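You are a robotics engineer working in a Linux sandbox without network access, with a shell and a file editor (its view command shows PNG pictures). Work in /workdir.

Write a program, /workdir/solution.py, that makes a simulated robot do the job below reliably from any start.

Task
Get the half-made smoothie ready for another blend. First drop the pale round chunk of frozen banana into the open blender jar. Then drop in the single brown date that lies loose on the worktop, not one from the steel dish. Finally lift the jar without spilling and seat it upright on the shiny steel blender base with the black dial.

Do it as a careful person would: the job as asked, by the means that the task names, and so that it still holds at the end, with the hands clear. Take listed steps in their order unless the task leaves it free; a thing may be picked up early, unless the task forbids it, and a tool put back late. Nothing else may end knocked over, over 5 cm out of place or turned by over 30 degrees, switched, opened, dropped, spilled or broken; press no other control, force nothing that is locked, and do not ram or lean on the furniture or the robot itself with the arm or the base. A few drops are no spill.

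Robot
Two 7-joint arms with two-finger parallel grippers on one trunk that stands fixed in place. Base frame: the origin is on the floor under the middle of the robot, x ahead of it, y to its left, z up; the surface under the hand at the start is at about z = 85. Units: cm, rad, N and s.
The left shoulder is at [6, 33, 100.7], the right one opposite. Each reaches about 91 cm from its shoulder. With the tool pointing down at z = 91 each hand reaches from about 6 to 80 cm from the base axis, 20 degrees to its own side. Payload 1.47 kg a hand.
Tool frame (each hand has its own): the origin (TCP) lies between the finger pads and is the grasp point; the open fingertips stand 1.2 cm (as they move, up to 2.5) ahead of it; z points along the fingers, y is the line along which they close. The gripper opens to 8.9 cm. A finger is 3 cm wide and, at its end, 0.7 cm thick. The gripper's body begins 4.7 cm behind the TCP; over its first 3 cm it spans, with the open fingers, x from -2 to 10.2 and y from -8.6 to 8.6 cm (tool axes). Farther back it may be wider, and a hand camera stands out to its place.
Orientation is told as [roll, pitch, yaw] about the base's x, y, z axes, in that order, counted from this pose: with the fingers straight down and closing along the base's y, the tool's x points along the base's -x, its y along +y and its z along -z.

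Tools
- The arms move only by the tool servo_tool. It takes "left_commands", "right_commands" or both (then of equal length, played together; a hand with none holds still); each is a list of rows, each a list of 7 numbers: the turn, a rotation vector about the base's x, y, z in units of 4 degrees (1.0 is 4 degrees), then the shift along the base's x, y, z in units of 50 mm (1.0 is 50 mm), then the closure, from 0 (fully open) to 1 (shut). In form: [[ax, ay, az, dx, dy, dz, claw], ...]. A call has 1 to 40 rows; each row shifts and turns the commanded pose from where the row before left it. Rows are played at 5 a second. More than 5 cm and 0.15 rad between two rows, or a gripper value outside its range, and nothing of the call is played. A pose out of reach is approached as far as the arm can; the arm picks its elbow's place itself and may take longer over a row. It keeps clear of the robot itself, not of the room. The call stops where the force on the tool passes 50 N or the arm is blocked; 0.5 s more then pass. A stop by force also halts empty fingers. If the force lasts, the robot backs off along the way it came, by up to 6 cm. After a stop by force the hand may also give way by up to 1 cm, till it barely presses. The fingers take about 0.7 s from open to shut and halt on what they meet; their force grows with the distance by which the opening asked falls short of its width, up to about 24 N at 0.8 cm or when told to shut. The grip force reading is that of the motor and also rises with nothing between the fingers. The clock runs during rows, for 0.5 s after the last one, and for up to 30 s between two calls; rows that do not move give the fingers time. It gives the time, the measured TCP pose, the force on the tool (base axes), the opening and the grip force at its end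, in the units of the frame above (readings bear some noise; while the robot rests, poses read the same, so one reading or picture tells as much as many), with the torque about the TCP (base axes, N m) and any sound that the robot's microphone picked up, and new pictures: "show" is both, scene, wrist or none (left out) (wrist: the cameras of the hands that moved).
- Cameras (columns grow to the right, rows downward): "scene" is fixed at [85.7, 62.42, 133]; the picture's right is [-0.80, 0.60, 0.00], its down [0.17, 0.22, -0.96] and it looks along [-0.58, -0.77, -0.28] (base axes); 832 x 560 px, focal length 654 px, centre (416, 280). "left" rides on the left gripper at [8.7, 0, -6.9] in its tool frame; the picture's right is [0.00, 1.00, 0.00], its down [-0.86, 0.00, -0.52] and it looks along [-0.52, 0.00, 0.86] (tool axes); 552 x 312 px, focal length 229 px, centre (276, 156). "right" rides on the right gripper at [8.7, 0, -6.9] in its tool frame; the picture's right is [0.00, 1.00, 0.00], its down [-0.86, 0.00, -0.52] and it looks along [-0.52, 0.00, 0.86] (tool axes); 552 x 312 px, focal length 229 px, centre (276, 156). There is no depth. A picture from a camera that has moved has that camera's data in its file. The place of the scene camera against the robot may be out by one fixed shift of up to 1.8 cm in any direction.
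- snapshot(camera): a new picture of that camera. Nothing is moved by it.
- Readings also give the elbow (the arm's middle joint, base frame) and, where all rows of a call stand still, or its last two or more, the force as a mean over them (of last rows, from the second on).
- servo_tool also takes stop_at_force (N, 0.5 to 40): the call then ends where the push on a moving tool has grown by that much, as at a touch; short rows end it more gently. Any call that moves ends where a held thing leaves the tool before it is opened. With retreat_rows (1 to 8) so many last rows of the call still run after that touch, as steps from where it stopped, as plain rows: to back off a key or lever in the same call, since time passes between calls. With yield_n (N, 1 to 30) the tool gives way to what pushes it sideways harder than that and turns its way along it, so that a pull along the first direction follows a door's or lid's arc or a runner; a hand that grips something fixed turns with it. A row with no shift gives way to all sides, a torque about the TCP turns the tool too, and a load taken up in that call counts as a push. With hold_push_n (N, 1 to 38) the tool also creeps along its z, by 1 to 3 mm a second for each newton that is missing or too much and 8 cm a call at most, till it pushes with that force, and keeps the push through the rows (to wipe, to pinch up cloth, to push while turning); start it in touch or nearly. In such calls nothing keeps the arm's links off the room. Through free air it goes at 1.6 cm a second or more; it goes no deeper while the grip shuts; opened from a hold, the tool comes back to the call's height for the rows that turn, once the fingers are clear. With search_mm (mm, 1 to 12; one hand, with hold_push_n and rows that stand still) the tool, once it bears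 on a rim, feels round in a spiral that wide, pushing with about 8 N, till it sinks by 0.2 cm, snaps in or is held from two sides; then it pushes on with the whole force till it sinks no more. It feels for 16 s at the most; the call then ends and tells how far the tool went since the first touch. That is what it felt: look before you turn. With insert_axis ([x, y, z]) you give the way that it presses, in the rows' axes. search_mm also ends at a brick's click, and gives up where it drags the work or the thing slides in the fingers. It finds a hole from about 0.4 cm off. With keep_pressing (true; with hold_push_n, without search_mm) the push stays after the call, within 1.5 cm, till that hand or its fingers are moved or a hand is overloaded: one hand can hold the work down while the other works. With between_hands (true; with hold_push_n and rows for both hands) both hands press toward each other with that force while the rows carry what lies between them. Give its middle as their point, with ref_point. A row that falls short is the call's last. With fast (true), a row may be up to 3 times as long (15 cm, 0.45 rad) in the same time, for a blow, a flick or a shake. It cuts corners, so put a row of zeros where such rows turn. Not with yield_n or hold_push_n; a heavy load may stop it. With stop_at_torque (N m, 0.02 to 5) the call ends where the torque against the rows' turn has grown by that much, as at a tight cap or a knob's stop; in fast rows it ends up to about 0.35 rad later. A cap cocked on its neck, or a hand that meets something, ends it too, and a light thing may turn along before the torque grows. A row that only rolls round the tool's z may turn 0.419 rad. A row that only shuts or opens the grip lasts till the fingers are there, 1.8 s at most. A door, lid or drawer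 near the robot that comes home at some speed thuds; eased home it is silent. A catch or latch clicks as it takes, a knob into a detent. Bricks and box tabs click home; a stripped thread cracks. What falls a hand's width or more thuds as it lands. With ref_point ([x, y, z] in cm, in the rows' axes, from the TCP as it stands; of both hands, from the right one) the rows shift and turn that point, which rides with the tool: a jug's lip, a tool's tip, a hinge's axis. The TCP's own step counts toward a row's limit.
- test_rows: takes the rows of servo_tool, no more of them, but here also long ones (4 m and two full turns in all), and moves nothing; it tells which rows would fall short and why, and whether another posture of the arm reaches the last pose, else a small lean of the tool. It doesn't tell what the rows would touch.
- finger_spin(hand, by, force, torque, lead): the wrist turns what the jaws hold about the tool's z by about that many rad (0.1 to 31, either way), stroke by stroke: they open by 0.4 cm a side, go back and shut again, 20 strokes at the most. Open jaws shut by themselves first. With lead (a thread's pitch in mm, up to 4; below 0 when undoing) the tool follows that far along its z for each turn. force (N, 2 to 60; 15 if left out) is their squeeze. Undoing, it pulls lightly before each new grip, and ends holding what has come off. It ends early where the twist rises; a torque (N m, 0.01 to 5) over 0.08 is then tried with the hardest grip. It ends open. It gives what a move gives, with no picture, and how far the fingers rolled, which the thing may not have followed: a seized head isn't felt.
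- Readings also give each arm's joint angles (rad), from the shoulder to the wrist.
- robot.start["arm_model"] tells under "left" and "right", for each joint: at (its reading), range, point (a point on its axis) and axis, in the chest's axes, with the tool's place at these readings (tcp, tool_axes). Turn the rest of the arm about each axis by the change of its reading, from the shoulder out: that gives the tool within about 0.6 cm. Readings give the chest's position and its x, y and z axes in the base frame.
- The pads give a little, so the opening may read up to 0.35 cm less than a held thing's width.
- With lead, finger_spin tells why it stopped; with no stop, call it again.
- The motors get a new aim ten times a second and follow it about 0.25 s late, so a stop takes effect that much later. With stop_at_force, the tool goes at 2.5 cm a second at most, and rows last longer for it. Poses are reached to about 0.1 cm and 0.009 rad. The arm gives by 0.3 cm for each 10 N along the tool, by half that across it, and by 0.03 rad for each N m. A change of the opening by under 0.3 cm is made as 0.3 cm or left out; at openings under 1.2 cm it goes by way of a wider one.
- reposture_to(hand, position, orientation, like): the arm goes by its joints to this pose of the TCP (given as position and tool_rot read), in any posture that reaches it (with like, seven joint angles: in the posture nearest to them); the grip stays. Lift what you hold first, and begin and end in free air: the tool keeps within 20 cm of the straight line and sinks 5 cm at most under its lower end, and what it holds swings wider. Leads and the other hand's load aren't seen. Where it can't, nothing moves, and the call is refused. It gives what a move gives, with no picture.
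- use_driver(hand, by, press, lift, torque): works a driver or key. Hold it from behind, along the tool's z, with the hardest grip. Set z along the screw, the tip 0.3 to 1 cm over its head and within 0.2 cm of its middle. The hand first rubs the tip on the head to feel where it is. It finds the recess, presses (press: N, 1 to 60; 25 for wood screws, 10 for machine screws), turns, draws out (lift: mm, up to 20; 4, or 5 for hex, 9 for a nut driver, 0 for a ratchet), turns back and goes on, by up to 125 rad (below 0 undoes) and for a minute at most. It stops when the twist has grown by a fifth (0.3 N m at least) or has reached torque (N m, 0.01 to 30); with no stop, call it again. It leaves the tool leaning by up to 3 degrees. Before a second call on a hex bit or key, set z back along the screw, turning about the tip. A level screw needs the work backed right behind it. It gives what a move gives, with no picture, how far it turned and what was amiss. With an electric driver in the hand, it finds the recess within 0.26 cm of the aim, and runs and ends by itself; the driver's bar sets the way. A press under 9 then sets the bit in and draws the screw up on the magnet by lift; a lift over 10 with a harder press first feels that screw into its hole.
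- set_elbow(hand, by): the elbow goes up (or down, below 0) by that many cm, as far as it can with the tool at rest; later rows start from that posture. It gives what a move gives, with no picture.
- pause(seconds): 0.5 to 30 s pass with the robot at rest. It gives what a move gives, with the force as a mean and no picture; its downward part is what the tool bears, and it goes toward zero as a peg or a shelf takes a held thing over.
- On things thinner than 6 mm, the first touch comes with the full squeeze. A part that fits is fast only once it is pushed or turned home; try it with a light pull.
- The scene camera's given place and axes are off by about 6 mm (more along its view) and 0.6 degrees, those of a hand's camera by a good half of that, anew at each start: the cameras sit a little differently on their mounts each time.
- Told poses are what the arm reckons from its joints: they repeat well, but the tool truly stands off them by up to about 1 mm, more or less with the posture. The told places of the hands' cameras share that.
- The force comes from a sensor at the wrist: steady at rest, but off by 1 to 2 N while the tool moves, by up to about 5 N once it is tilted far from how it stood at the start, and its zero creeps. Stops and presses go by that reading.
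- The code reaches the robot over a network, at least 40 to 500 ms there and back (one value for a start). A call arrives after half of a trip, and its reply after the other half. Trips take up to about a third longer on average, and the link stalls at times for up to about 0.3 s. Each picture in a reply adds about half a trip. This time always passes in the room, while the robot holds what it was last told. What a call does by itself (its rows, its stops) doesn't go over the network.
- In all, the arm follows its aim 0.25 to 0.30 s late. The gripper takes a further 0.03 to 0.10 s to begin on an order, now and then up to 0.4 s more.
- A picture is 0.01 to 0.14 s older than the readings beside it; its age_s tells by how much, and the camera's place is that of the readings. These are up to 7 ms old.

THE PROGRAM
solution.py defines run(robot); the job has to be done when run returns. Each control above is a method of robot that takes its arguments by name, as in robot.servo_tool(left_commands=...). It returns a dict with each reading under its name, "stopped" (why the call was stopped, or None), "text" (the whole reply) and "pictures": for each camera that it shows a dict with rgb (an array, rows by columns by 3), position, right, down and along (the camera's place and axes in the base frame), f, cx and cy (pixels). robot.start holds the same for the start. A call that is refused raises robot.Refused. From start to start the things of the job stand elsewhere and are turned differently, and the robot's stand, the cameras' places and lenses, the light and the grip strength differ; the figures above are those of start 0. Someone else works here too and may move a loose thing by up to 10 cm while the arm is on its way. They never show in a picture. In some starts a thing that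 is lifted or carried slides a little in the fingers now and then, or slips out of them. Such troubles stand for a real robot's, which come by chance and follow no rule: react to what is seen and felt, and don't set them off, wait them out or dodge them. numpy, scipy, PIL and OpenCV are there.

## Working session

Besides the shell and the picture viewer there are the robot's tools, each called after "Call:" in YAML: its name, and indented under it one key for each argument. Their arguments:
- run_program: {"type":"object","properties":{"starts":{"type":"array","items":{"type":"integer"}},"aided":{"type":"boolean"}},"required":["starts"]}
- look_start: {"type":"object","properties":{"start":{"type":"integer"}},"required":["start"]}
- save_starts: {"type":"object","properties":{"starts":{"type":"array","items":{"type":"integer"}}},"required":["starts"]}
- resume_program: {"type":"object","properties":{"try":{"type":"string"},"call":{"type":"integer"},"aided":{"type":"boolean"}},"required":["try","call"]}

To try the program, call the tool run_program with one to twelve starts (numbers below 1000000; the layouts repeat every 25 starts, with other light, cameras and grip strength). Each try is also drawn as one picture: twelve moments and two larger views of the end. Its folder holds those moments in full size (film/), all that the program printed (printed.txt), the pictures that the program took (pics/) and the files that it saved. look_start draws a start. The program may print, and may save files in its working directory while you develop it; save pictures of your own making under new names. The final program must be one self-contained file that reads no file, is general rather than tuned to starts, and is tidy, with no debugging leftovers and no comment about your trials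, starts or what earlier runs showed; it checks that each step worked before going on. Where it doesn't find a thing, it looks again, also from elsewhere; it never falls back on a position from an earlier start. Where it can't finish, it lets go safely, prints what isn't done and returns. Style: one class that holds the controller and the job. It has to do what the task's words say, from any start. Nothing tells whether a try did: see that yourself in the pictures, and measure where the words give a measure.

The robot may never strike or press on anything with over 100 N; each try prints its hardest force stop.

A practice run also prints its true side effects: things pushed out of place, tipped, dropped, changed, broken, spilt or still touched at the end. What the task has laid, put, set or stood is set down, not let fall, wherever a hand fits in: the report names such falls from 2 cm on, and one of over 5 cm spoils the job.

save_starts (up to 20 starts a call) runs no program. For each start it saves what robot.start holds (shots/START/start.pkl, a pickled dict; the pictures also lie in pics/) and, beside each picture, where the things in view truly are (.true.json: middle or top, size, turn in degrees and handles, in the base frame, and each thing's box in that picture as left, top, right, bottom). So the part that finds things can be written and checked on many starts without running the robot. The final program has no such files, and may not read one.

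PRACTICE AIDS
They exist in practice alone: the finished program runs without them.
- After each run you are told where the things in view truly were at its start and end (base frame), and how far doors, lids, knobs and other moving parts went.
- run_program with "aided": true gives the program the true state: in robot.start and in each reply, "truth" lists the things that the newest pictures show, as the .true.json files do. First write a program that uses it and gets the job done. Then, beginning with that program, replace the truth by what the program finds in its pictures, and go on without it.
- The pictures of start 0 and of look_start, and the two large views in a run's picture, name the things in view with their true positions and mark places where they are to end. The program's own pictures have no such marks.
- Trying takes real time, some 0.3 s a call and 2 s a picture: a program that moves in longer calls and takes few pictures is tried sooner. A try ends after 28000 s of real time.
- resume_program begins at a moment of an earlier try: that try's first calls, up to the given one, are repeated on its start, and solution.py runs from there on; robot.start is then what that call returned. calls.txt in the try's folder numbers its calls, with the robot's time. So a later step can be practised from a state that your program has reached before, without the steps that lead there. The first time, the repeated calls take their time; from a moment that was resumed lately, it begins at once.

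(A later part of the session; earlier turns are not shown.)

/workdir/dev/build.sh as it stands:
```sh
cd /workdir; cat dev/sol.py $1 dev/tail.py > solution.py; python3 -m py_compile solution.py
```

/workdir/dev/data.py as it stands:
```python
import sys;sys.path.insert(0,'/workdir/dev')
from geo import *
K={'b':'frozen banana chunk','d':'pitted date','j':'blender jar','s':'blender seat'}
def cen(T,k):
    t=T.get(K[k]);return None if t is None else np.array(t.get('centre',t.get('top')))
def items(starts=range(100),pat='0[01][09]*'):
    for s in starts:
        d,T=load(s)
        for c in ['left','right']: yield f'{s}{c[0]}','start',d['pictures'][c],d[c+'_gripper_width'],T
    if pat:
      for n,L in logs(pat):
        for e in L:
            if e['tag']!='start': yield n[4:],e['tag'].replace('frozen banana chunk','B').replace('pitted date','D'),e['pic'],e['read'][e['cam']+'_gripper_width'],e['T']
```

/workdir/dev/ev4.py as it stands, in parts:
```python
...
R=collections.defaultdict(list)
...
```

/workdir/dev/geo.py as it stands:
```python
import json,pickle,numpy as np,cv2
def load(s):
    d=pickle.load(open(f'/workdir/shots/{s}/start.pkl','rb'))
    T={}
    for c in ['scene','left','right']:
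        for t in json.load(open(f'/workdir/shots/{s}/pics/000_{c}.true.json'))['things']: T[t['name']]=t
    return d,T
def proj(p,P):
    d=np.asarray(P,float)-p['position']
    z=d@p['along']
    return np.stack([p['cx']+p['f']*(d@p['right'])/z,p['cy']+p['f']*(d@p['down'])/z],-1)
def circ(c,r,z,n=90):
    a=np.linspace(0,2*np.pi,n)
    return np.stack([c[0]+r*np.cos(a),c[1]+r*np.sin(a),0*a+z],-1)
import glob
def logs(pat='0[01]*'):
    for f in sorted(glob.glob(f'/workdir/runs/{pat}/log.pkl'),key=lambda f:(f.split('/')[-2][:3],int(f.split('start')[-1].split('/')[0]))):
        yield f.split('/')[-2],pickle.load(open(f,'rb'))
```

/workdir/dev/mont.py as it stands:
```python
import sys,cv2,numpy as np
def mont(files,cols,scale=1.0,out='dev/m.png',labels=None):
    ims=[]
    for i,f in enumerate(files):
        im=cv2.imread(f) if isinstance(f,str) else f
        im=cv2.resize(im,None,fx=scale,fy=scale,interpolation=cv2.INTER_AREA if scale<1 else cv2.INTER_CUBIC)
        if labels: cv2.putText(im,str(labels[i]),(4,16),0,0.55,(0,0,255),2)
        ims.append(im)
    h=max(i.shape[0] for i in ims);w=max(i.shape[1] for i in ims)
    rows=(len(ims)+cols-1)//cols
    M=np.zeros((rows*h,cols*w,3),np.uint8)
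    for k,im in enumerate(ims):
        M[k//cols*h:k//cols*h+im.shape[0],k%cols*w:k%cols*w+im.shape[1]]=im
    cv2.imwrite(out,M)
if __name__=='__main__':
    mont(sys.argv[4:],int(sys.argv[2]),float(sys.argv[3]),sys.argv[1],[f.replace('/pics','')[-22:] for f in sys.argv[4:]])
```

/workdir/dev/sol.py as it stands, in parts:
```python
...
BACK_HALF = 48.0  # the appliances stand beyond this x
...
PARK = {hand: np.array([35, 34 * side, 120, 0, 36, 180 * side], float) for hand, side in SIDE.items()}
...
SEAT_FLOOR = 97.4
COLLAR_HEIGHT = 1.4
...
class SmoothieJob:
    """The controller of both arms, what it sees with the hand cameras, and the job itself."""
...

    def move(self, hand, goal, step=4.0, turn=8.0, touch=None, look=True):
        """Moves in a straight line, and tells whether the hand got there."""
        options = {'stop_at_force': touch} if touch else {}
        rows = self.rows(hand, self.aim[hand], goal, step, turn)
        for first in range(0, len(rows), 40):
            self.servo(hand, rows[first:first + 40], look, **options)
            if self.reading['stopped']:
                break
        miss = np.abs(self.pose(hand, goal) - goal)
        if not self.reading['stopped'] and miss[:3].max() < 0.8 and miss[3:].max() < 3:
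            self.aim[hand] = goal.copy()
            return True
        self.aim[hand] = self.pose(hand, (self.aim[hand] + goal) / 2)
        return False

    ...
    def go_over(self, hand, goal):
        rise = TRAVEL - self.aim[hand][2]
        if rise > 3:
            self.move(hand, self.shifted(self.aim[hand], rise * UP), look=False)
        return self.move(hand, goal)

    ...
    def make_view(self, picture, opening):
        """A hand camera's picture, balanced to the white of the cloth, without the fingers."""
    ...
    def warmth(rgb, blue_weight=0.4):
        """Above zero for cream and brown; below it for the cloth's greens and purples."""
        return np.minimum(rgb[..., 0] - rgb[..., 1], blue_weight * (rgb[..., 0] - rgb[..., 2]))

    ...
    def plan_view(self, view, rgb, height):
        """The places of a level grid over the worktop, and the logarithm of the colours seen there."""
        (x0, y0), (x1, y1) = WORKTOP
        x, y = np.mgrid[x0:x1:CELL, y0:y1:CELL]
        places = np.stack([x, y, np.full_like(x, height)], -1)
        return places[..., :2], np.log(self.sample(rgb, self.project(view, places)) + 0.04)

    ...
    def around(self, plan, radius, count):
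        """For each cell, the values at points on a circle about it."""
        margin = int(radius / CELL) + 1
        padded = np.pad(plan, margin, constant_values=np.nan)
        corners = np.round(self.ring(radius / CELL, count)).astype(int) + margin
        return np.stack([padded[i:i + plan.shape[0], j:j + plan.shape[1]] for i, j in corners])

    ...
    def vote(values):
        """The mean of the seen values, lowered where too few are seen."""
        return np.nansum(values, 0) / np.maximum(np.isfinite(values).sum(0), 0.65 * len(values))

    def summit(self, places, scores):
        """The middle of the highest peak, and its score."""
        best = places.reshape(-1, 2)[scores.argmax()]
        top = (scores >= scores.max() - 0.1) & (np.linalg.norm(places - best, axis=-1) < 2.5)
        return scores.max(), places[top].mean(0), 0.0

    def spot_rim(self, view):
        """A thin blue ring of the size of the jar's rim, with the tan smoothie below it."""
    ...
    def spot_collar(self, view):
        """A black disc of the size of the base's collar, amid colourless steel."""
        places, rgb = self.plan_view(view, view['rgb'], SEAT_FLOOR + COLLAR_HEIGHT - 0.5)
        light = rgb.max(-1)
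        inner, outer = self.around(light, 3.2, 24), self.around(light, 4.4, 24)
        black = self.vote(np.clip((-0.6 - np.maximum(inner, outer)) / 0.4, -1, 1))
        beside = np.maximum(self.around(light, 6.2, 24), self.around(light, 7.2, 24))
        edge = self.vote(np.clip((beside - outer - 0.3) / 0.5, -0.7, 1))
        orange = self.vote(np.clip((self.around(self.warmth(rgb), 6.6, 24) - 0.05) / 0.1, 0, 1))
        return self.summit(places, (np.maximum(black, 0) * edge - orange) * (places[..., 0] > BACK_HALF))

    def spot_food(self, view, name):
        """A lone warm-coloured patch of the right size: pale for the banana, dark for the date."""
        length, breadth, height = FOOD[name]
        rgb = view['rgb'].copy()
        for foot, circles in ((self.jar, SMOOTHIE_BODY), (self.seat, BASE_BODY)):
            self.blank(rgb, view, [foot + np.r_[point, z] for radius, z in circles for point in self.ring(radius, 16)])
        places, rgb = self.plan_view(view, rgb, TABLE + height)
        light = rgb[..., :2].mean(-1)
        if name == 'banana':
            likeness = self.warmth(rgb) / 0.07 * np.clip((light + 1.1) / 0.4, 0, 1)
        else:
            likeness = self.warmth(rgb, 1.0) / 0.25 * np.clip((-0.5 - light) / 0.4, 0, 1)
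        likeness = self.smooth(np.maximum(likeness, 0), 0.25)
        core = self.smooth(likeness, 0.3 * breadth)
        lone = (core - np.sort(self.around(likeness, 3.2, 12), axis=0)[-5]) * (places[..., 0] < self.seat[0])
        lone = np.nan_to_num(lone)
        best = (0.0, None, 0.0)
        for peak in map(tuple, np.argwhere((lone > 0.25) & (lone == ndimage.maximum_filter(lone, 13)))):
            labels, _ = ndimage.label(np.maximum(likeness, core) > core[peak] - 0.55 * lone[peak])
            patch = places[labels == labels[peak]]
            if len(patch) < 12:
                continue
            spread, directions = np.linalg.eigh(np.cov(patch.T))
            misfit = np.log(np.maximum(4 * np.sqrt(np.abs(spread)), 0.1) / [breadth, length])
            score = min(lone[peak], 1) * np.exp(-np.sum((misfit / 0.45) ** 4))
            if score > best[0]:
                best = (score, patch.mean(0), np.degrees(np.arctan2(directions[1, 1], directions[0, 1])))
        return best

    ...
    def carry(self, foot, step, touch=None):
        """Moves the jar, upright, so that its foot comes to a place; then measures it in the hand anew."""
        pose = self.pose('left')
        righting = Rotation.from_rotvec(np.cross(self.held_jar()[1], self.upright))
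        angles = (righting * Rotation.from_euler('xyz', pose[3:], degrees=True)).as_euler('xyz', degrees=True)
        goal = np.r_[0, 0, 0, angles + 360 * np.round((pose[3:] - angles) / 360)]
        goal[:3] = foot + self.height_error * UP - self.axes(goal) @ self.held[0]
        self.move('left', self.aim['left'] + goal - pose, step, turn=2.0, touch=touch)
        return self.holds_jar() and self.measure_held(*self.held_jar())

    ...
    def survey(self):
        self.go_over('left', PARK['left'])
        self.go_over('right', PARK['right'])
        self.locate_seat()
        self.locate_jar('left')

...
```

```bash
cd /workdir; sed -n '/> pinch_jar/,/> set_jar/p' runs/013_start16/log.txt | cut -c1-170; sed -n '/> pinch_jar/,/> set_jar/p' runs/013_start2/log.txt | cut -c1-170 | head -60; cd dev; python3 - <<'E'
from data import *
from mont import mont
ims=[]
for n,L in logs('013*'):
    for i in [0,1,2]: ims.append(L[i]['pic']['rgb'][...,::-1].copy())
    for e in [e for e in L if 'set_jar' in e['tag']][2:3]+[e for e in L if 'pinch' in e['tag']][2:4]: ims.append(e['pic']['rgb'][...,::-1].copy())
mont(ims,3,1.1,'m1.png')
E
```

```text
  > pinch_jar ()
   [37.3] #11 l [ 36.42  10.85 112.9   10.89  29.91 185.19] F [-0.1, -0.1, 0.4] w 4.35 0.0   
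   < spot_rim (1.05,[43.12  2.62],0.00) 
   [40.6] #12 l [ 39.53   9.76 107.4   10.66  29.56 185.19] F [-0.2, -0.6, 0.4] w 4.35 0.0   
   < fit_jar ([42.92  3.22 85.47],[ 0.01 -0.02  1.  ]) (87,82,55)
   [44.0] #13 l [ 42.78   9.09 101.88  10.66  29.56 185.19] F [-0.2, -0.6, 0.3] w 4.35 0.0   
   < fit_jar ([42.83  3.17 85.53],[ 0.01 -0.02  1.  ]) (37,52,31)
   [46.1] #14 l [ 42.81   9.04 101.96  10.89  29.62 185.42] F [0.6, -2.6, 1.5] w 0.65 21.5  J[43.1, 2.7, 94.4] t0 y81.0  
   < fit_jar ([42.99  3.71 85.76],[-0.01 -0.02  1.  ]) (27,46,35)
   < measure_held True foot [42.99  3.71 85.23] tilt [-1.55 -0.09] rim_t [ 0.74  6.04 -1.44] ax_t [ 27.54  10.49 -49.14]
  < pinch_jar True 
  > bring_jar_over_seat ()
   [47.5] #15 l [ 43.14   9.15 104.58  10.31  27.79 184.96] F [-0.3, -0.5, -6.9] w 0.68 22.1  J[43.2, 2.9, 96.9] t2 y81.0  
   < measure_held True foot [42.84  3.49 87.41] tilt [ 0.45 -0.11] rim_t [ 0.63  6.29 -0.99] ax_t [ 27.69  10.19 -49.12]
   [49.9] #16 l [ 43.03   9.18 120.17  10.83  28.3  185.19] F [-0.2, -0.7, -6.9] w 0.68 21.4  J[43.2, 2.9, 112.5] t1 y81.0  
   < measure_held True foot [ 42.81   3.97 103.27] tilt [-0.13 -0.84] rim_t [ 0.67  6.14 -1.26] ax_t [ 27.55  11.3  -48.95]
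   [53.5] #17 l [ 68.78  12.52 119.14  11.4   28.19 185.42] F [-0.3, -1.2, -6.6] w 0.68 21.9  J[68.9, 6.2, 111.5] t1 y81.0  
   < measure_held True foot [ 68.61   7.69 102.55] tilt [-0.7  -1.14] rim_t [ 0.69  5.93 -1.58] ax_t [ 26.92  12.1  -49.11]
  < bring_jar_over_seat True 
  > set_jar_in_seat ()
  > pinch_jar ()
   [34.0] #10 l [ 37.19   4.36 112.9   10.31  29.51 185.42] F [0.2, -0.1, -0.7] w 4.37 0.1   
   < spot_rim (1.05,[44.5  -3.62],0.00) 
   [37.4] #11 l [ 40.83   3.56 107.29  10.31  29.51 185.42] F [0.5, -0.1, -0.4] w 4.37 0.0   
   < fit_jar ([44.15 -3.55 84.52],[ 0.01 -0.02  1.  ]) (84,84,38)
   [40.8] #12 l [ 43.8    2.35 101.74  10.31  29.39 185.42] F [0.3, -0.4, -0.7] w 4.37 0.0   
   < fit_jar ([44.31 -4.05 84.4 ],[-0. -0.  1.]) (51,71,13)
   [43.0] #13 l [ 43.85   2.37 101.78  10.2   29.51 185.42] F [1.1, 1.8, -0.8] w 0.68 28.0  J[44.2, -3.9, 94.4] t0 y-19.0  
   < fit_jar ([44.32 -3.48 84.73],[-0.02 -0.03  1.  ]) (31,48,36)
   < measure_held True foot [44.32 -3.48 85.33] tilt [-0.81 -1.69] rim_t [ 0.44  6.64 -0.58] ax_t [ 27.18  10.61 -49.31]
  < pinch_jar True 
  > bring_jar_over_seat ()
   [44.6] #14 l [ 44.1    2.87 104.26  12.09  28.82 186.16] F [-0.3, -0.4, -7.3] w 0.68 28.0  J[44.4, -3.6, 97.1] t1 y-19.0  
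   < measure_held True foot [44.43 -3.11 88.17] tilt [-0.63 -0.55] rim_t [ 0.48  6.48 -0.8 ] ax_t [ 26.83  11.17 -49.38]
   [47.9] #15 l [ 44.17   3.02 118.98  12.72  28.07 186.16] F [0.2, -0.4, -7.7] w 0.68 27.4  J[44.3, -3.5, 111.9] t2 y-20.0  
   < measure_held True foot [ 44.47  -3.25 102.92] tilt [-0.72  0.7 ] rim_t [ 0.43  6.38 -0.8 ] ax_t [ 26.2   10.57 -49.84]
   [52.0] #16 l [ 73.64  12.72 118.42  12.09  27.22 185.94] F [0.4, 0.1, -7.9] w 0.68 28.0  J[74.0, 6.2, 110.8] t1 y-20.0  
   < measure_held True foot [ 74.11   6.25 101.72] tilt [-0.9   0.03] rim_t [ 0.18  6.67 -0.2 ] ax_t [ 25.22  10.76 -50.31]
  < bring_jar_over_seat True 
  > set_jar_in_seat ()
  > pinch_jar ()
   [208.5] #121 l [ 37.33   3.85 112.93  10.6   29.62 185.19] F [0.1, -0.2, -1.1] w 4.45 0.2   
   < spot_rim (1.02,[43.79 -4.54],0.00) 
   [211.9] #122 l [ 40.2    2.52 107.37  10.49  29.51 185.08] F [0.9, 0.4, -0.8] w 4.41 0.0   
   < fit_jar ([43.83 -4.46 84.53],[ 0.01 -0.02  1.  ]) (87,87,40)
   [215.5] #123 l [ 43.57   1.28 101.8   10.49  29.51 185.19] F [0.8, 0.1, -0.7] w 4.45 0.1   
   < fit_jar None (59,66,8)
   [217.7] #124 l [ 37.02   3.05 112.92  10.6   29.62 185.19] F [0.7, 0.4, -0.8] w 4.45 0.0   
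  < pinch_jar False 
  > locate_seat ()
   [220.3] #125 l [ 69.73   6.52 114.37   0.    30.77 179.68] F [0.9, 0.4, -0.9] w 4.41 0.1   
   < spot_collar (1.00,[73.76  6.8 ],0.00) 
   < fit_seat [73.72  6.8  96.84] (97)
  < locate_seat None [73.72  6.8  97.4 ]
  > pinch_jar ()
   [222.9] #126 l [ 37.05   3.07 112.89  10.49  29.39 185.31] F [1.0, 0.0, -1.1] w 4.41 0.1   
   < spot_rim (1.00,[43.88 -4.5 ],0.00) 
   [226.3] #127 l [ 40.24   2.5  107.36  10.49  29.34 185.19] F [0.8, 0.0, -0.8] w 4.41 0.0   
   < fit_jar ([43.84 -4.43 84.52],[ 0.01 -0.02  1.  ]) (85,86,41)
   [229.8] #128 l [ 43.62   1.27 101.83  10.49  29.34 185.19] F [0.3, 0.0, -0.5] w 4.41 0.0   
   < fit_jar None (56,67,11)
   [232.7] #129 l [ 37.11   3.06 112.89  10.49  29.34 185.19] F [1.0, 0.2, -0.5] w 4.41 0.1   
  < pinch_jar False 
  > locate_seat ()
   [236.0] #130 l [ 69.82   6.67 114.5    0.    31.   179.79] F [1.1, 0.4, -1.1] w 4.45 0.0   
   < spot_collar (1.00,[73.7   6.75],0.00) 
   < fit_seat [73.71  6.76 96.88] (97)
  < locate_seat None [73.71  6.76 97.4 ]
  > pinch_jar ()
   [239.4] #131 l [ 37.13   3.05 112.91  10.49  29.51 185.08] F [0.6, -0.4, -0.7] w 4.41 0.1   
   < spot_rim (1.04,[43.62 -4.62],0.00) 
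   [242.9] #132 l [ 40.06   2.39 107.32  10.49  29.51 185.08] F [0.6, -0.1, -0.4] w 4.41 0.1   
   < fit_jar ([43.82 -4.52 84.53],[ 0.01 -0.02  1.  ]) (88,87,38)
   [246.4] #133 l [ 43.6    1.24 101.81  10.49  29.51 185.08] F [0.2, -0.4, -0.6] w 4.41 0.0   
   < fit_jar None (64,66,6)
   [248.6] #134 l [ 37.07   3.03 112.93  10.6   29.51 185.08] F [0.6, -0.1, -0.7] w 4.45 0.0   
  < pinch_jar False 
  > locate_seat ()
   [251.2] #135 l [ 69.84   6.65 114.3    0.23  30.71 179.97] F [1.0, 0.4, -0.8] w 4.41 0.0   
   < spot_collar (1.00,[73.72  6.88],0.00) 
```

View /workdir/dev/m1.png

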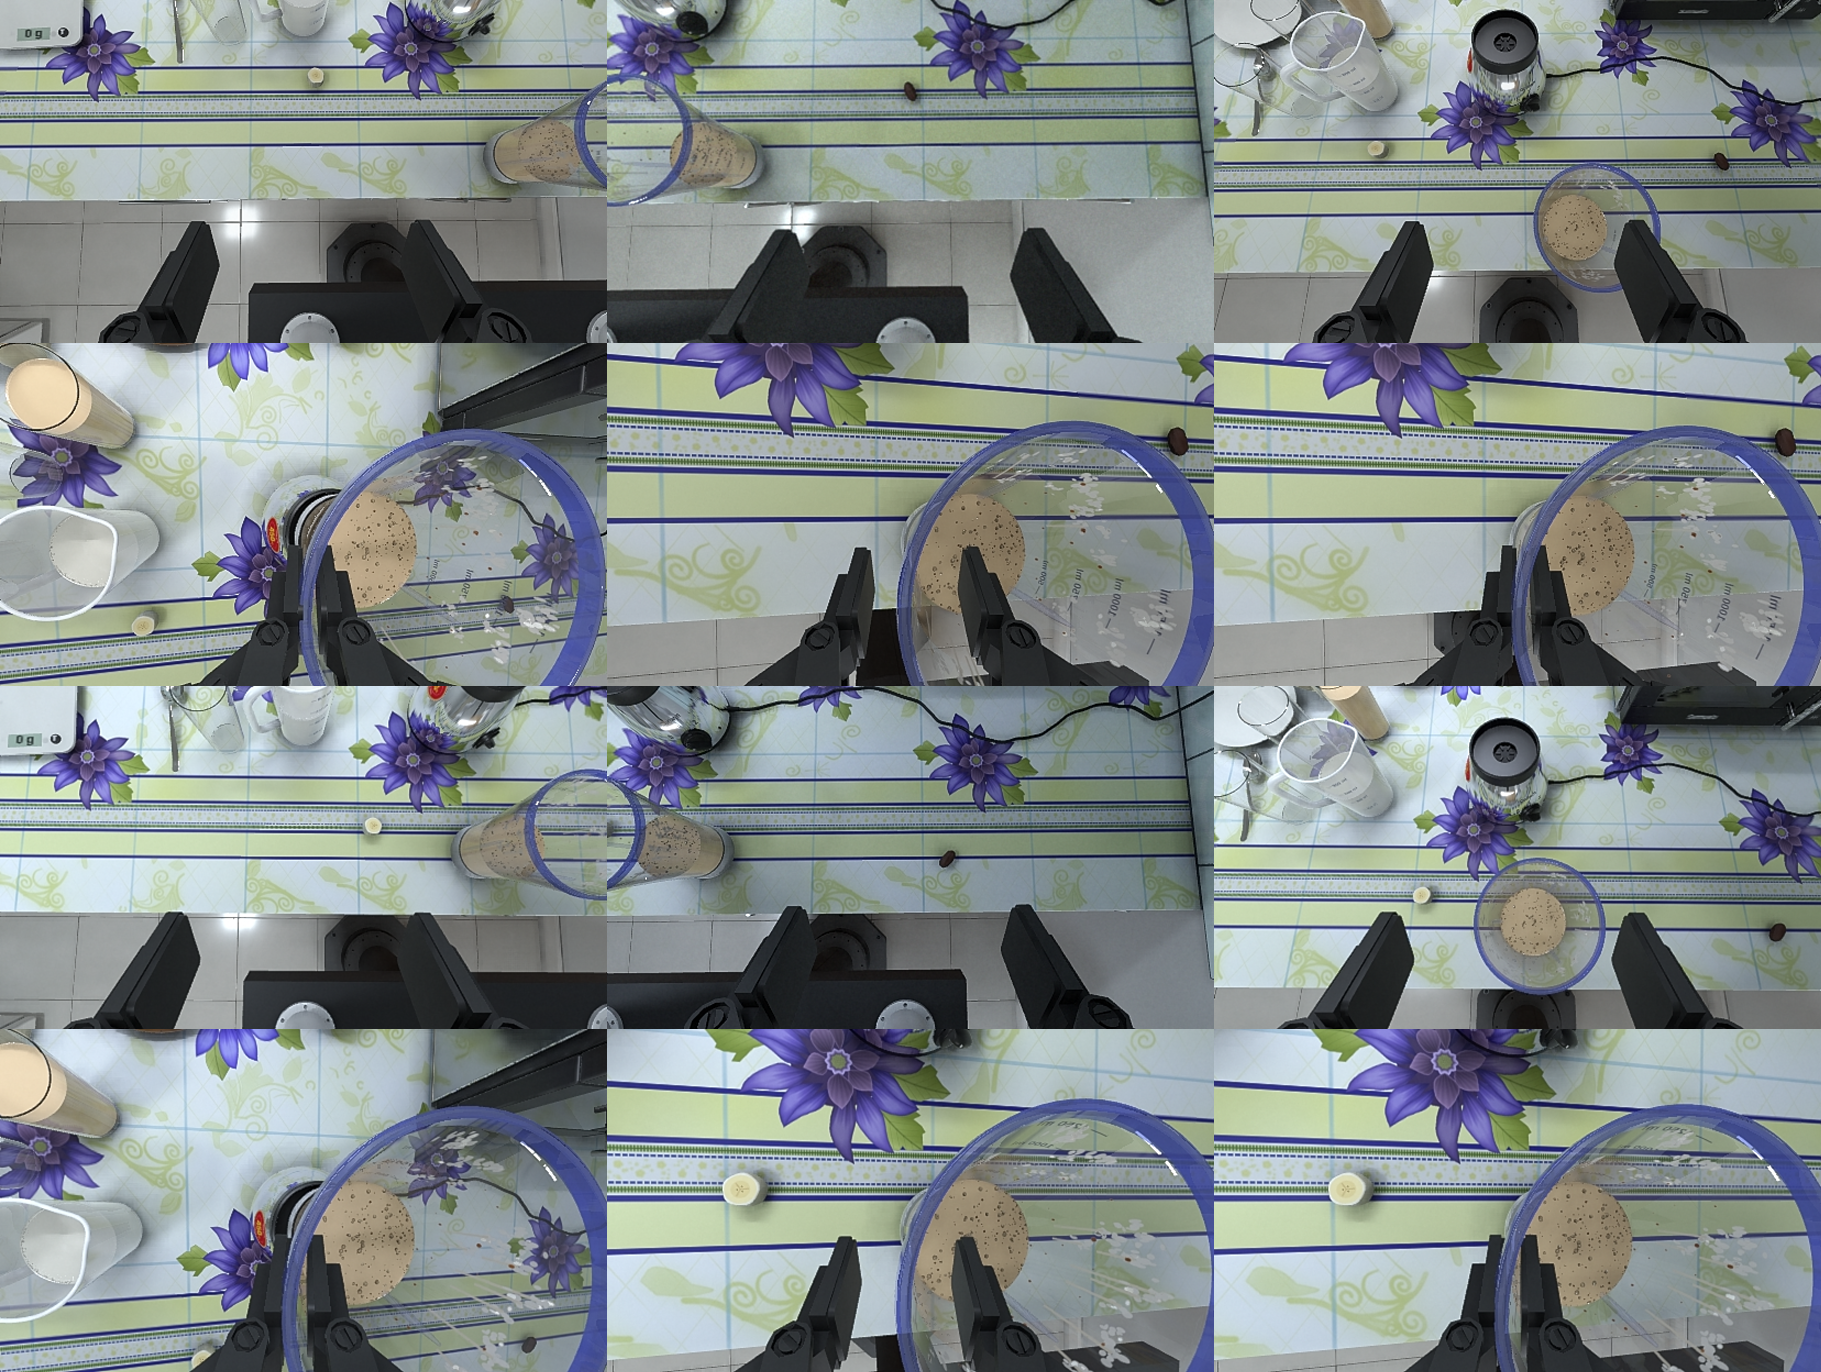

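```bash
cd /workdir/dev; python3 - <<'E'
s=open('sol.py').read()
a=s.index('        """A black disc of the size')
b=s.index("    def spot_food")
s=s[:a]+'''        """A black ring of the size of the base's collar, dark grey within, amid bright steel."""
        places, rgb = self.plan_view(view, view['rgb'], SEAT_FLOOR + COLLAR_HEIGHT - 0.3)
        light = rgb.max(-1)
        dull = np.minimum((-0.3 - light) / 0.3, (0.45 - np.ptp(rgb, axis=-1)) / 0.2)
        floor = self.vote(np.clip(self.around(dull, 3.2, 24), -1, 1))
        collar = np.minimum.reduce([self.around(light, radius, 24) for radius in (4.6, 5.0, 5.3)])
        beside = np.maximum.reduce([self.around(light, radius, 24) for radius in (6.2, 6.8, 7.4)])
        edge = np.nan_to_num(np.clip((beside - collar - 0.5) / 0.5, -1, 1)).mean(0)
        orange = self.vote(np.clip((self.around(self.warmth(rgb), 6.6, 24) - 0.05) / 0.1, 0, 1))
        return self.summit(places, (np.maximum(floor, 0) * edge - orange) * (places[..., 0] > BACK_HALF))

'''+s[b:]
s=s.replace('''    def move(self, hand, goal, step=4.0, turn=8.0, touch=None, look=True):
        """Moves in a straight line, and tells whether the hand got there."""
        options = {'stop_at_force': touch} if touch else {}
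        rows = self.rows(hand, self.aim[hand], goal, step, turn)
''','''    def move(self, hand, goal, step=4.0, turn=8.0, touch=None, look=True, rest=0):
        """Moves in a straight line, rests for so many rows, and tells whether the hand got there."""
        options = {'stop_at_force': touch} if touch else {}
        rows = self.rows(hand, self.aim[hand], goal, step, turn) + self.rows(hand, goal, goal, step, turn) * rest
''')
s=s.replace("self.move('left', self.aim['left'] + goal - pose, step, turn=2.0, touch=touch)","self.move('left', self.aim['left'] + goal - pose, step, turn=2.0, touch=touch, rest=6)")
s=s.replace('''        self.go_over('left', PARK['left'])
        self.go_over('right', PARK['right'])
''','''        self.go_over('left', PARK['left'])
        self.go_over('right', PARK['right'])
''')
open('sol.py','w').write(s)
E
cat > ev7.py <<'E'
from data import *
import sol,collections,sys
np.set_printoptions(precision=2,suppress=True,linewidth=170)
J=sol.SmoothieJob.__new__(sol.SmoothieJob)
k=sys.argv[1];R=[]
for n,L in logs(sys.argv[2]):
    for i,e in enumerate(L):
        T=e['T'];p,j,s=cen(T,k),cen(T,'j'),cen(T,'s')
        if p is None or j is None or s is None or j[2]>95 or (k in 'bd' and p[2]>87): continue
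        if k=='s' and 'find' not in e['tag'] and 'locate' not in e['tag'] and e['tag']: continue
        v=J.make_view(e['pic'],e['read'][e['cam']+'_gripper_width']);J.jar=np.r_[j[:2],85];J.seat=s
        sc,q,hd=J.spot_rim(v) if k=='j' else J.spot_collar(v) if k=='s' else J.spot_food(v,{'b':'banana','d':'date'}[k])
        px=proj(e['pic'],p+[0,0,{'j':9.4,'s':1.4}.get(k,0)]);m={'j':60,'s':40}.get(k,20)
        R.append((sc,99 if q is None else np.linalg.norm(q-p[:2]),m<px[0]<552-m and m<px[1]<200,n,i,q))
good=[r for r in R if r[1]<2.5];bad=[r for r in R if r[1]>=2.5]
print(k,'n',len(R),'right',len(good),np.percentile([r[0] for r in good],[0,5,25,50]),'err',np.percentile([r[1] for r in good if r[0]>.5],[50,95,100]))
print(' missed in view',[(r[3],r[4],round(float(r[0]),2)) for r in R if r[2] and (r[1]>=2.5 or r[0]<0.6)][:14])
print(' false',[(r[3],r[4],round(float(r[0]),2),r[5].round().tolist()) for r in sorted(bad,key=lambda r:-r[0])[:5] if r[5] is not None])
E
python3 ev7.py s '01[23]*'; python3 ev4.py s; sh build.sh
```

```text
s n 46 right 25 [0.09 0.23 0.65 0.79] err [0.34 1.52 1.62]
 missed in view []
 false [('013_start2', 4, 0.19, [65.0, -7.0]), ('013_start16', 3, 0.17, [85.0, -21.0]), ('012_start2', 11, 0.16, [65.0, -7.0]), ('012_start2', 1, 0.16, [64.0, -7.0]), ('012_start2', 33, 0.15, [64.0, -7.0])]
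('s', 'start') 200 right 152 score [0.24 0.32 0.61 0.84] err [1.36 2.15 2.49] head  low ['0r', '4l', '5r', '6r', '11r'] wrong [('21r', 0.53, [60.0, 42.0]), ('95r', 0.42, [63.0, 51.0])]
('s', 'B survey') 16 right 3 score [0.1  0.11 0.18 0.27] err [1.27 2.24 2.34] head  low ['start2', 'start6', 'start12'] wrong [('start1', 0.09, [62.0, 17.0]), ('start16', 0.04, [60.0, 12.0])]
('s', 'D survey') 18 right 2 score [0.56 0.56 0.56 0.56] err [1.23 1.44 1.47] head  low ['start15', 'start15'] wrong [('start15', 0.35, [77.0, -19.0]), ('start7', 0.24, [78.0, -28.0])]
('s', 'seat top') 16 right 16 score [0.71 0.76 0.79 0.79] err [0.27 0.62 0.85] head  low [] wrong []
```

Call:
run_program:
  starts: [18,20,17,3,7,10,15,13]
  aided: true

```text
start 18: the program ran to its end; ended at 174 s after 54 calls; force stops 0; side effects: none; picture: runs/014_start18/film.png
truly, at the start (base frame, cm): frozen banana chunk middle [39.6, 40.8, 86.2], turned 57.0 degrees; blender jar middle [43.1, -12.0, 94.4], turned 4.0 degrees; pitted date middle [54.6, -10.2, 85.8], turned 62.0 degrees; blender seat top [73.8, 6.9, 97.4], turned -90.0 degrees
truly, at the end (base frame, cm): blender jar middle [73.7, 7.0, 106.8], turned 7.0 degrees
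truly, parts that move: blender drive coupling turns from 0 (shut) to 360 (open) degrees: 0 at the start, 0 to 0 on the way, 0 at the end; blender speed dial turns from 0 (shut) to 100 (open) degrees: 0 at the start, 0 to 0 on the way, 0 at the end; food processor dial turns from 0 (shut) to 60 (open) degrees: 0 at the start, 0 to 0 on the way, 0 at the end; pulse button slides from 0 (shut) to 3 (open) mm: -0 at the start, -0 to -0 on the way, -0 at the end; microwave door turns from 0 (shut) to 100 (open) degrees: 0 at the start, 0 to 0 on the way, 0 at the end; right cupboard door turns from 0 (shut) to 108 (open) degrees: 0 at the start, 0 to 0 on the way, 0 at the end
Done: the banana and the date are in the jar, and the jar is seated on its base.
t 173.7 {'find': '4/4', 'pick_up': '2/2', 'release_in_jar': '2/2', 'pinch_jar': '1/1', 'bring_jar_over_seat': '1/1', 'lower': '1/1', 'measure_held': '9/9'}

start 20: the program ran to its end; ended at 140 s after 49 calls; force stops 0; side effects: none; picture: runs/014_start20/film.png
truly, at the start (base frame, cm): frozen banana chunk middle [51.0, 12.8, 86.2], turned 46.0 degrees; blender jar middle [46.0, 0.4, 94.4], turned 175.0 degrees; pitted date middle [35.9, -41.8, 85.8], turned -111.0 degrees; blender seat top [68.8, 6.9, 97.4], turned -90.0 degrees
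truly, at the end (base frame, cm): blender jar middle [68.8, 6.9, 106.8], turned 174.0 degrees; blender seat top [68.7, 6.9, 97.4], turned -90.0 degrees; plastic milk jug middle [66.1, 35.5, 92.5], turned 120.0 degrees; tall glass middle [64.0, 48.0, 91.8], turned -90.0 degrees
truly, parts that move: blender drive coupling turns from 0 (shut) to 360 (open) degrees: 0 at the start, 0 to 0 on the way, 0 at the end; blender speed dial turns from 0 (shut) to 100 (open) degrees: 0 at the start, 0 to 0 on the way, 0 at the end; food processor dial turns from 0 (shut) to 60 (open) degrees: 0 at the start, 0 to 0 on the way, 0 at the end; pulse button slides from 0 (shut) to 3 (open) mm: -0 at the start, -0 to -0 on the way, -0 at the end; left cupboard door turns from 0 (shut) to 108 (open) degrees: 0 at the start, 0 to 0 on the way, 0 at the end; right cupboard door turns from 0 (shut) to 108 (open) degrees: 0 at the start, 0 to 0 on the way, 0 at the end
Done: the banana and the date are in the jar, and the jar is seated on its base.
t 140.1 {'find': '4/4', 'pick_up': '2/2', 'release_in_jar': '2/2', 'pinch_jar': '1/1', 'bring_jar_over_seat': '1/1', 'lower': '1/1', 'measure_held': '6/6'}

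start 17: the program ran to its end; ended at 163 s after 50 calls; force stops 0; side effects: none; picture: runs/014_start17/film.png
truly, at the start (base frame, cm): frozen banana chunk middle [53.1, 44.3, 86.2], turned 144.0 degrees; blender jar middle [49.2, 7.0, 94.4], turned -91.0 degrees; pitted date middle [55.3, -41.7, 85.8], turned -98.0 degrees; blender seat top [68.8, 6.9, 97.4], turned -90.0 degrees
truly, at the end (base frame, cm): blender jar middle [68.7, 7.0, 106.8], turned -87.0 degrees; plastic milk jug middle [66.1, 35.5, 92.5], turned 120.0 degrees; tall glass middle [64.0, 48.0, 91.8], turned -90.0 degrees
truly, parts that move: blender drive coupling turns from 0 (shut) to 360 (open) degrees: 0 at the start, 0 to 0 on the way, 0 at the end; blender speed dial turns from 0 (shut) to 100 (open) degrees: 0 at the start, 0 to 0 on the way, 0 at the end; food processor dial turns from 0 (shut) to 60 (open) degrees: 0 at the start, 0 to 0 on the way, 0 at the end; kitchen scale tare button slides from 0 (shut) to 2 (open) mm: -0 at the start, -0 to -0 on the way, -0 at the end; microwave power dial turns from 0 (shut) to 180 (open) degrees: 180 at the start, 180 to 180 on the way, 180 at the end; microwave door turns from 0 (shut) to 100 (open) degrees: 0 at the start, 0 to 0 on the way, 0 at the end; microwave timer dial turns from 0 (shut) to 300 (open) degrees: 0 at the start, 0 to 0 on the way, 0 at the end
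Done: the banana and the date are in the jar, and the jar is seated on its base.
t 163.0 {'find': '4/4', 'pick_up': '2/2', 'release_in_jar': '2/2', 'pinch_jar': '1/1', 'bring_jar_over_seat': '1/1', 'lower': '1/1', 'measure_held': '6/6'}

start 3: the program ran to its end; ended at 170 s after 51 calls; force stops 0; side effects: none; picture: runs/014_start3/film.png
truly, at the start (base frame, cm): frozen banana chunk middle [58.2, 52.6, 86.2], turned 9.0 degrees; blender jar middle [51.6, 11.0, 94.4], turned 128.0 degrees; pitted date middle [50.4, -8.9, 85.8], turned 17.0 degrees; blender seat top [73.8, 6.9, 97.4], turned -90.0 degrees
truly, at the end (base frame, cm): blender jar middle [73.8, 6.9, 106.8], turned 132.0 degrees; blender seat top [73.8, 6.9, 97.4], turned -90.0 degrees
truly, parts that move: blender drive coupling turns from 0 (shut) to 360 (open) degrees: 0 at the start, 0 to 0 on the way, 0 at the end; blender speed dial turns from 0 (shut) to 100 (open) degrees: 0 at the start, 0 to 0 on the way, 0 at the end; kitchen scale tare button slides from 0 (shut) to 2 (open) mm: -0 at the start, -0 to -0 on the way, -0 at the end; third drawer slides from 0 (shut) to 475 (open) mm: 0 at the start, 0 to 0 on the way, 0 at the end; right cupboard door turns from 0 (shut) to 108 (open) degrees: 0 at the start, 0 to 0 on the way, 0 at the end
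Done: the banana and the date are in the jar, and the jar is seated on its base.
t 169.6 {'find': '4/4', 'pick_up': '2/2', 'release_in_jar': '2/2', 'pinch_jar': '1/1', 'bring_jar_over_seat': '1/1', 'lower': '1/1', 'measure_held': '7/7'}

start 7: the program ran to its end; ended at 159 s after 56 calls; force stops 0; side effects: none; picture: runs/014_start7/film.png
truly, at the start (base frame, cm): frozen banana chunk middle [38.8, 23.7, 86.2], turned -158.0 degrees; blender jar middle [40.0, 5.3, 94.4], turned 157.0 degrees; pitted date middle [53.0, -11.7, 85.8], turned 14.0 degrees; blender seat top [68.8, 11.9, 97.4], turned -90.0 degrees
truly, at the end (base frame, cm): blender jar middle [68.7, 12.0, 106.8], turned 156.0 degrees; blender seat top [68.8, 11.9, 97.4], turned -90.0 degrees; plastic milk jug middle [66.1, 40.5, 92.5], turned 120.0 degrees
truly, parts that move: blender drive coupling turns from 0 (shut) to 360 (open) degrees: 0 at the start, 0 to 0 on the way, -0 at the end; blender speed dial turns from 0 (shut) to 100 (open) degrees: 0 at the start, 0 to 0 on the way, 0 at the end; microwave door turns from 0 (shut) to 100 (open) degrees: 0 at the start, 0 to 0 on the way, 0 at the end; food processor dial turns from 0 (shut) to 60 (open) degrees: 0 at the start, 0 to 0 on the way, 0 at the end
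Done: the banana and the date are in the jar, and the jar is seated on its base.
t 158.6 {'find': '4/4', 'pick_up': '2/2', 'release_in_jar': '2/2', 'pinch_jar': '1/1', 'bring_jar_over_seat': '1/1', 'lower': '1/1', 'measure_held': '7/7'}

start 10: the program ran to its end; ended at 249 s after 81 calls; force stops 0; side effects: none; picture: runs/014_start10/film.png
truly, at the start (base frame, cm): frozen banana chunk middle [39.4, 30.7, 86.2], turned -122.0 degrees; blender jar middle [50.5, 5.9, 94.4], turned 170.0 degrees; pitted date middle [40.0, -21.2, 85.8], turned -122.0 degrees; blender seat top [73.8, 6.9, 97.4], turned -90.0 degrees
truly, at the end (base frame, cm): blender jar middle [73.7, 7.0, 106.8], turned -174.0 degrees; blender seat top [73.8, 6.9, 97.4], turned -90.0 degrees
truly, parts that move: blender drive coupling turns from 0 (shut) to 360 (open) degrees: 0 at the start, 0 to 0 on the way, -0 at the end; blender speed dial turns from 0 (shut) to 100 (open) degrees: 0 at the start, 0 to 0 on the way, 0 at the end; left cupboard door turns from 0 (shut) to 108 (open) degrees: 0 at the start, 0 to 0 on the way, 0 at the end; right cupboard door turns from 0 (shut) to 108 (open) degrees: 0 at the start, 0 to 0 on the way, 0 at the end; food processor dial turns from 0 (shut) to 60 (open) degrees: 0 at the start, 0 to 0 on the way, 0 at the end
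Done: the banana and the date are in the jar, and the jar is seated on its base.
t 248.8 {'find': '4/4', 'pick_up': '2/2', 'release_in_jar': '2/2', 'pinch_jar': '3/4', 'bring_jar_over_seat': '1/3', 'lower': '2/3', 'measure_held': '17/17'}

start 15: the program ran to its end; ended at 145 s after 51 calls; force stops 0; side effects: none; picture: runs/014_start15/film.png
truly, at the start (base frame, cm): frozen banana chunk middle [45.3, 34.3, 86.2], turned -61.0 degrees; blender jar middle [42.3, 19.2, 94.4], turned -54.0 degrees; pitted date middle [54.9, -10.3, 85.8], turned -67.0 degrees; blender seat top [68.7, 11.9, 97.4], turned -90.0 degrees
truly, at the end (base frame, cm): blender jar middle [68.8, 12.0, 106.8], turned -51.0 degrees; plastic milk jug middle [66.1, 40.5, 92.5], turned 120.0 degrees
truly, parts that move: blender drive coupling turns from 0 (shut) to 360 (open) degrees: 0 at the start, 0 to 0 on the way, 0 at the end; blender speed dial turns from 0 (shut) to 100 (open) degrees: 0 at the start, 0 to 0 on the way, 0 at the end; microwave door turns from 0 (shut) to 100 (open) degrees: 0 at the start, 0 to 0 on the way, 0 at the end; food processor dial turns from 0 (shut) to 60 (open) degrees: 0 at the start, 0 to 0 on the way, 0 at the end
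Done: the banana and the date are in the jar, and the jar is seated on its base.
t 144.7 {'find': '4/4', 'pick_up': '2/2', 'release_in_jar': '2/2', 'pinch_jar': '1/1', 'bring_jar_over_seat': '1/1', 'lower': '1/1', 'measure_held': '7/7'}

start 13: the program ran to its end; ended at 159 s after 50 calls; force stops 0; side effects: none; picture: runs/014_start13/film.png
truly, at the start (base frame, cm): frozen banana chunk middle [30.5, 27.5, 86.2], turned 144.0 degrees; blender jar middle [47.4, -2.5, 94.4], turned 0.0 degrees; pitted date middle [40.0, -45.5, 85.8], turned 111.0 degrees; blender seat top [63.8, 6.9, 97.4], turned -90.0 degrees; blender drive coupling middle [63.8, 6.9, 96.8], turned to 0.0 degrees (shut 0.0, open 360.0); blender speed dial middle [56.7, 2.1, 89.0], turned to 0.0 degrees (shut 0.0, open 100.0); blender base middle [63.8, 6.9, 91.9], turned -90.0 degrees
truly, at the end (base frame, cm): blender jar middle [63.7, 6.9, 106.8], turned -8.0 degrees; blender seat top [63.8, 6.9, 97.4], turned -90.0 degrees; plastic milk jug middle [61.1, 35.5, 92.5], turned 120.0 degrees; tall glass middle [59.0, 48.0, 91.8], turned -90.0 degrees
truly, parts that move: blender drive coupling turns from 0 (shut) to 360 (open) degrees: 0 at the start, 0 to 0 on the way, -0 at the end; blender speed dial turns from 0 (shut) to 100 (open) degrees: 0 at the start, 0 to 0 on the way, 0 at the end; microwave power dial turns from 0 (shut) to 180 (open) degrees: 180 at the start, 180 to 180 on the way, 180 at the end; microwave timer dial turns from 0 (shut) to 300 (open) degrees: 0 at the start, 0 to 0 on the way, 0 at the end; microwave door turns from 0 (shut) to 100 (open) degrees: 0 at the start, 0 to 0 on the way, 0 at the end; food processor dial turns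 from 0 (shut) to 60 (open) degrees: 0 at the start, 0 to 0 on the way, 0 at the end
Done: the banana and the date are in the jar, and the jar is seated on its base.
t 158.4 {'find': '4/4', 'pick_up': '2/2', 'release_in_jar': '2/2', 'pinch_jar': '1/1', 'bring_jar_over_seat': '1/1', 'lower': '1/1', 'measure_held': '6/6'}
```

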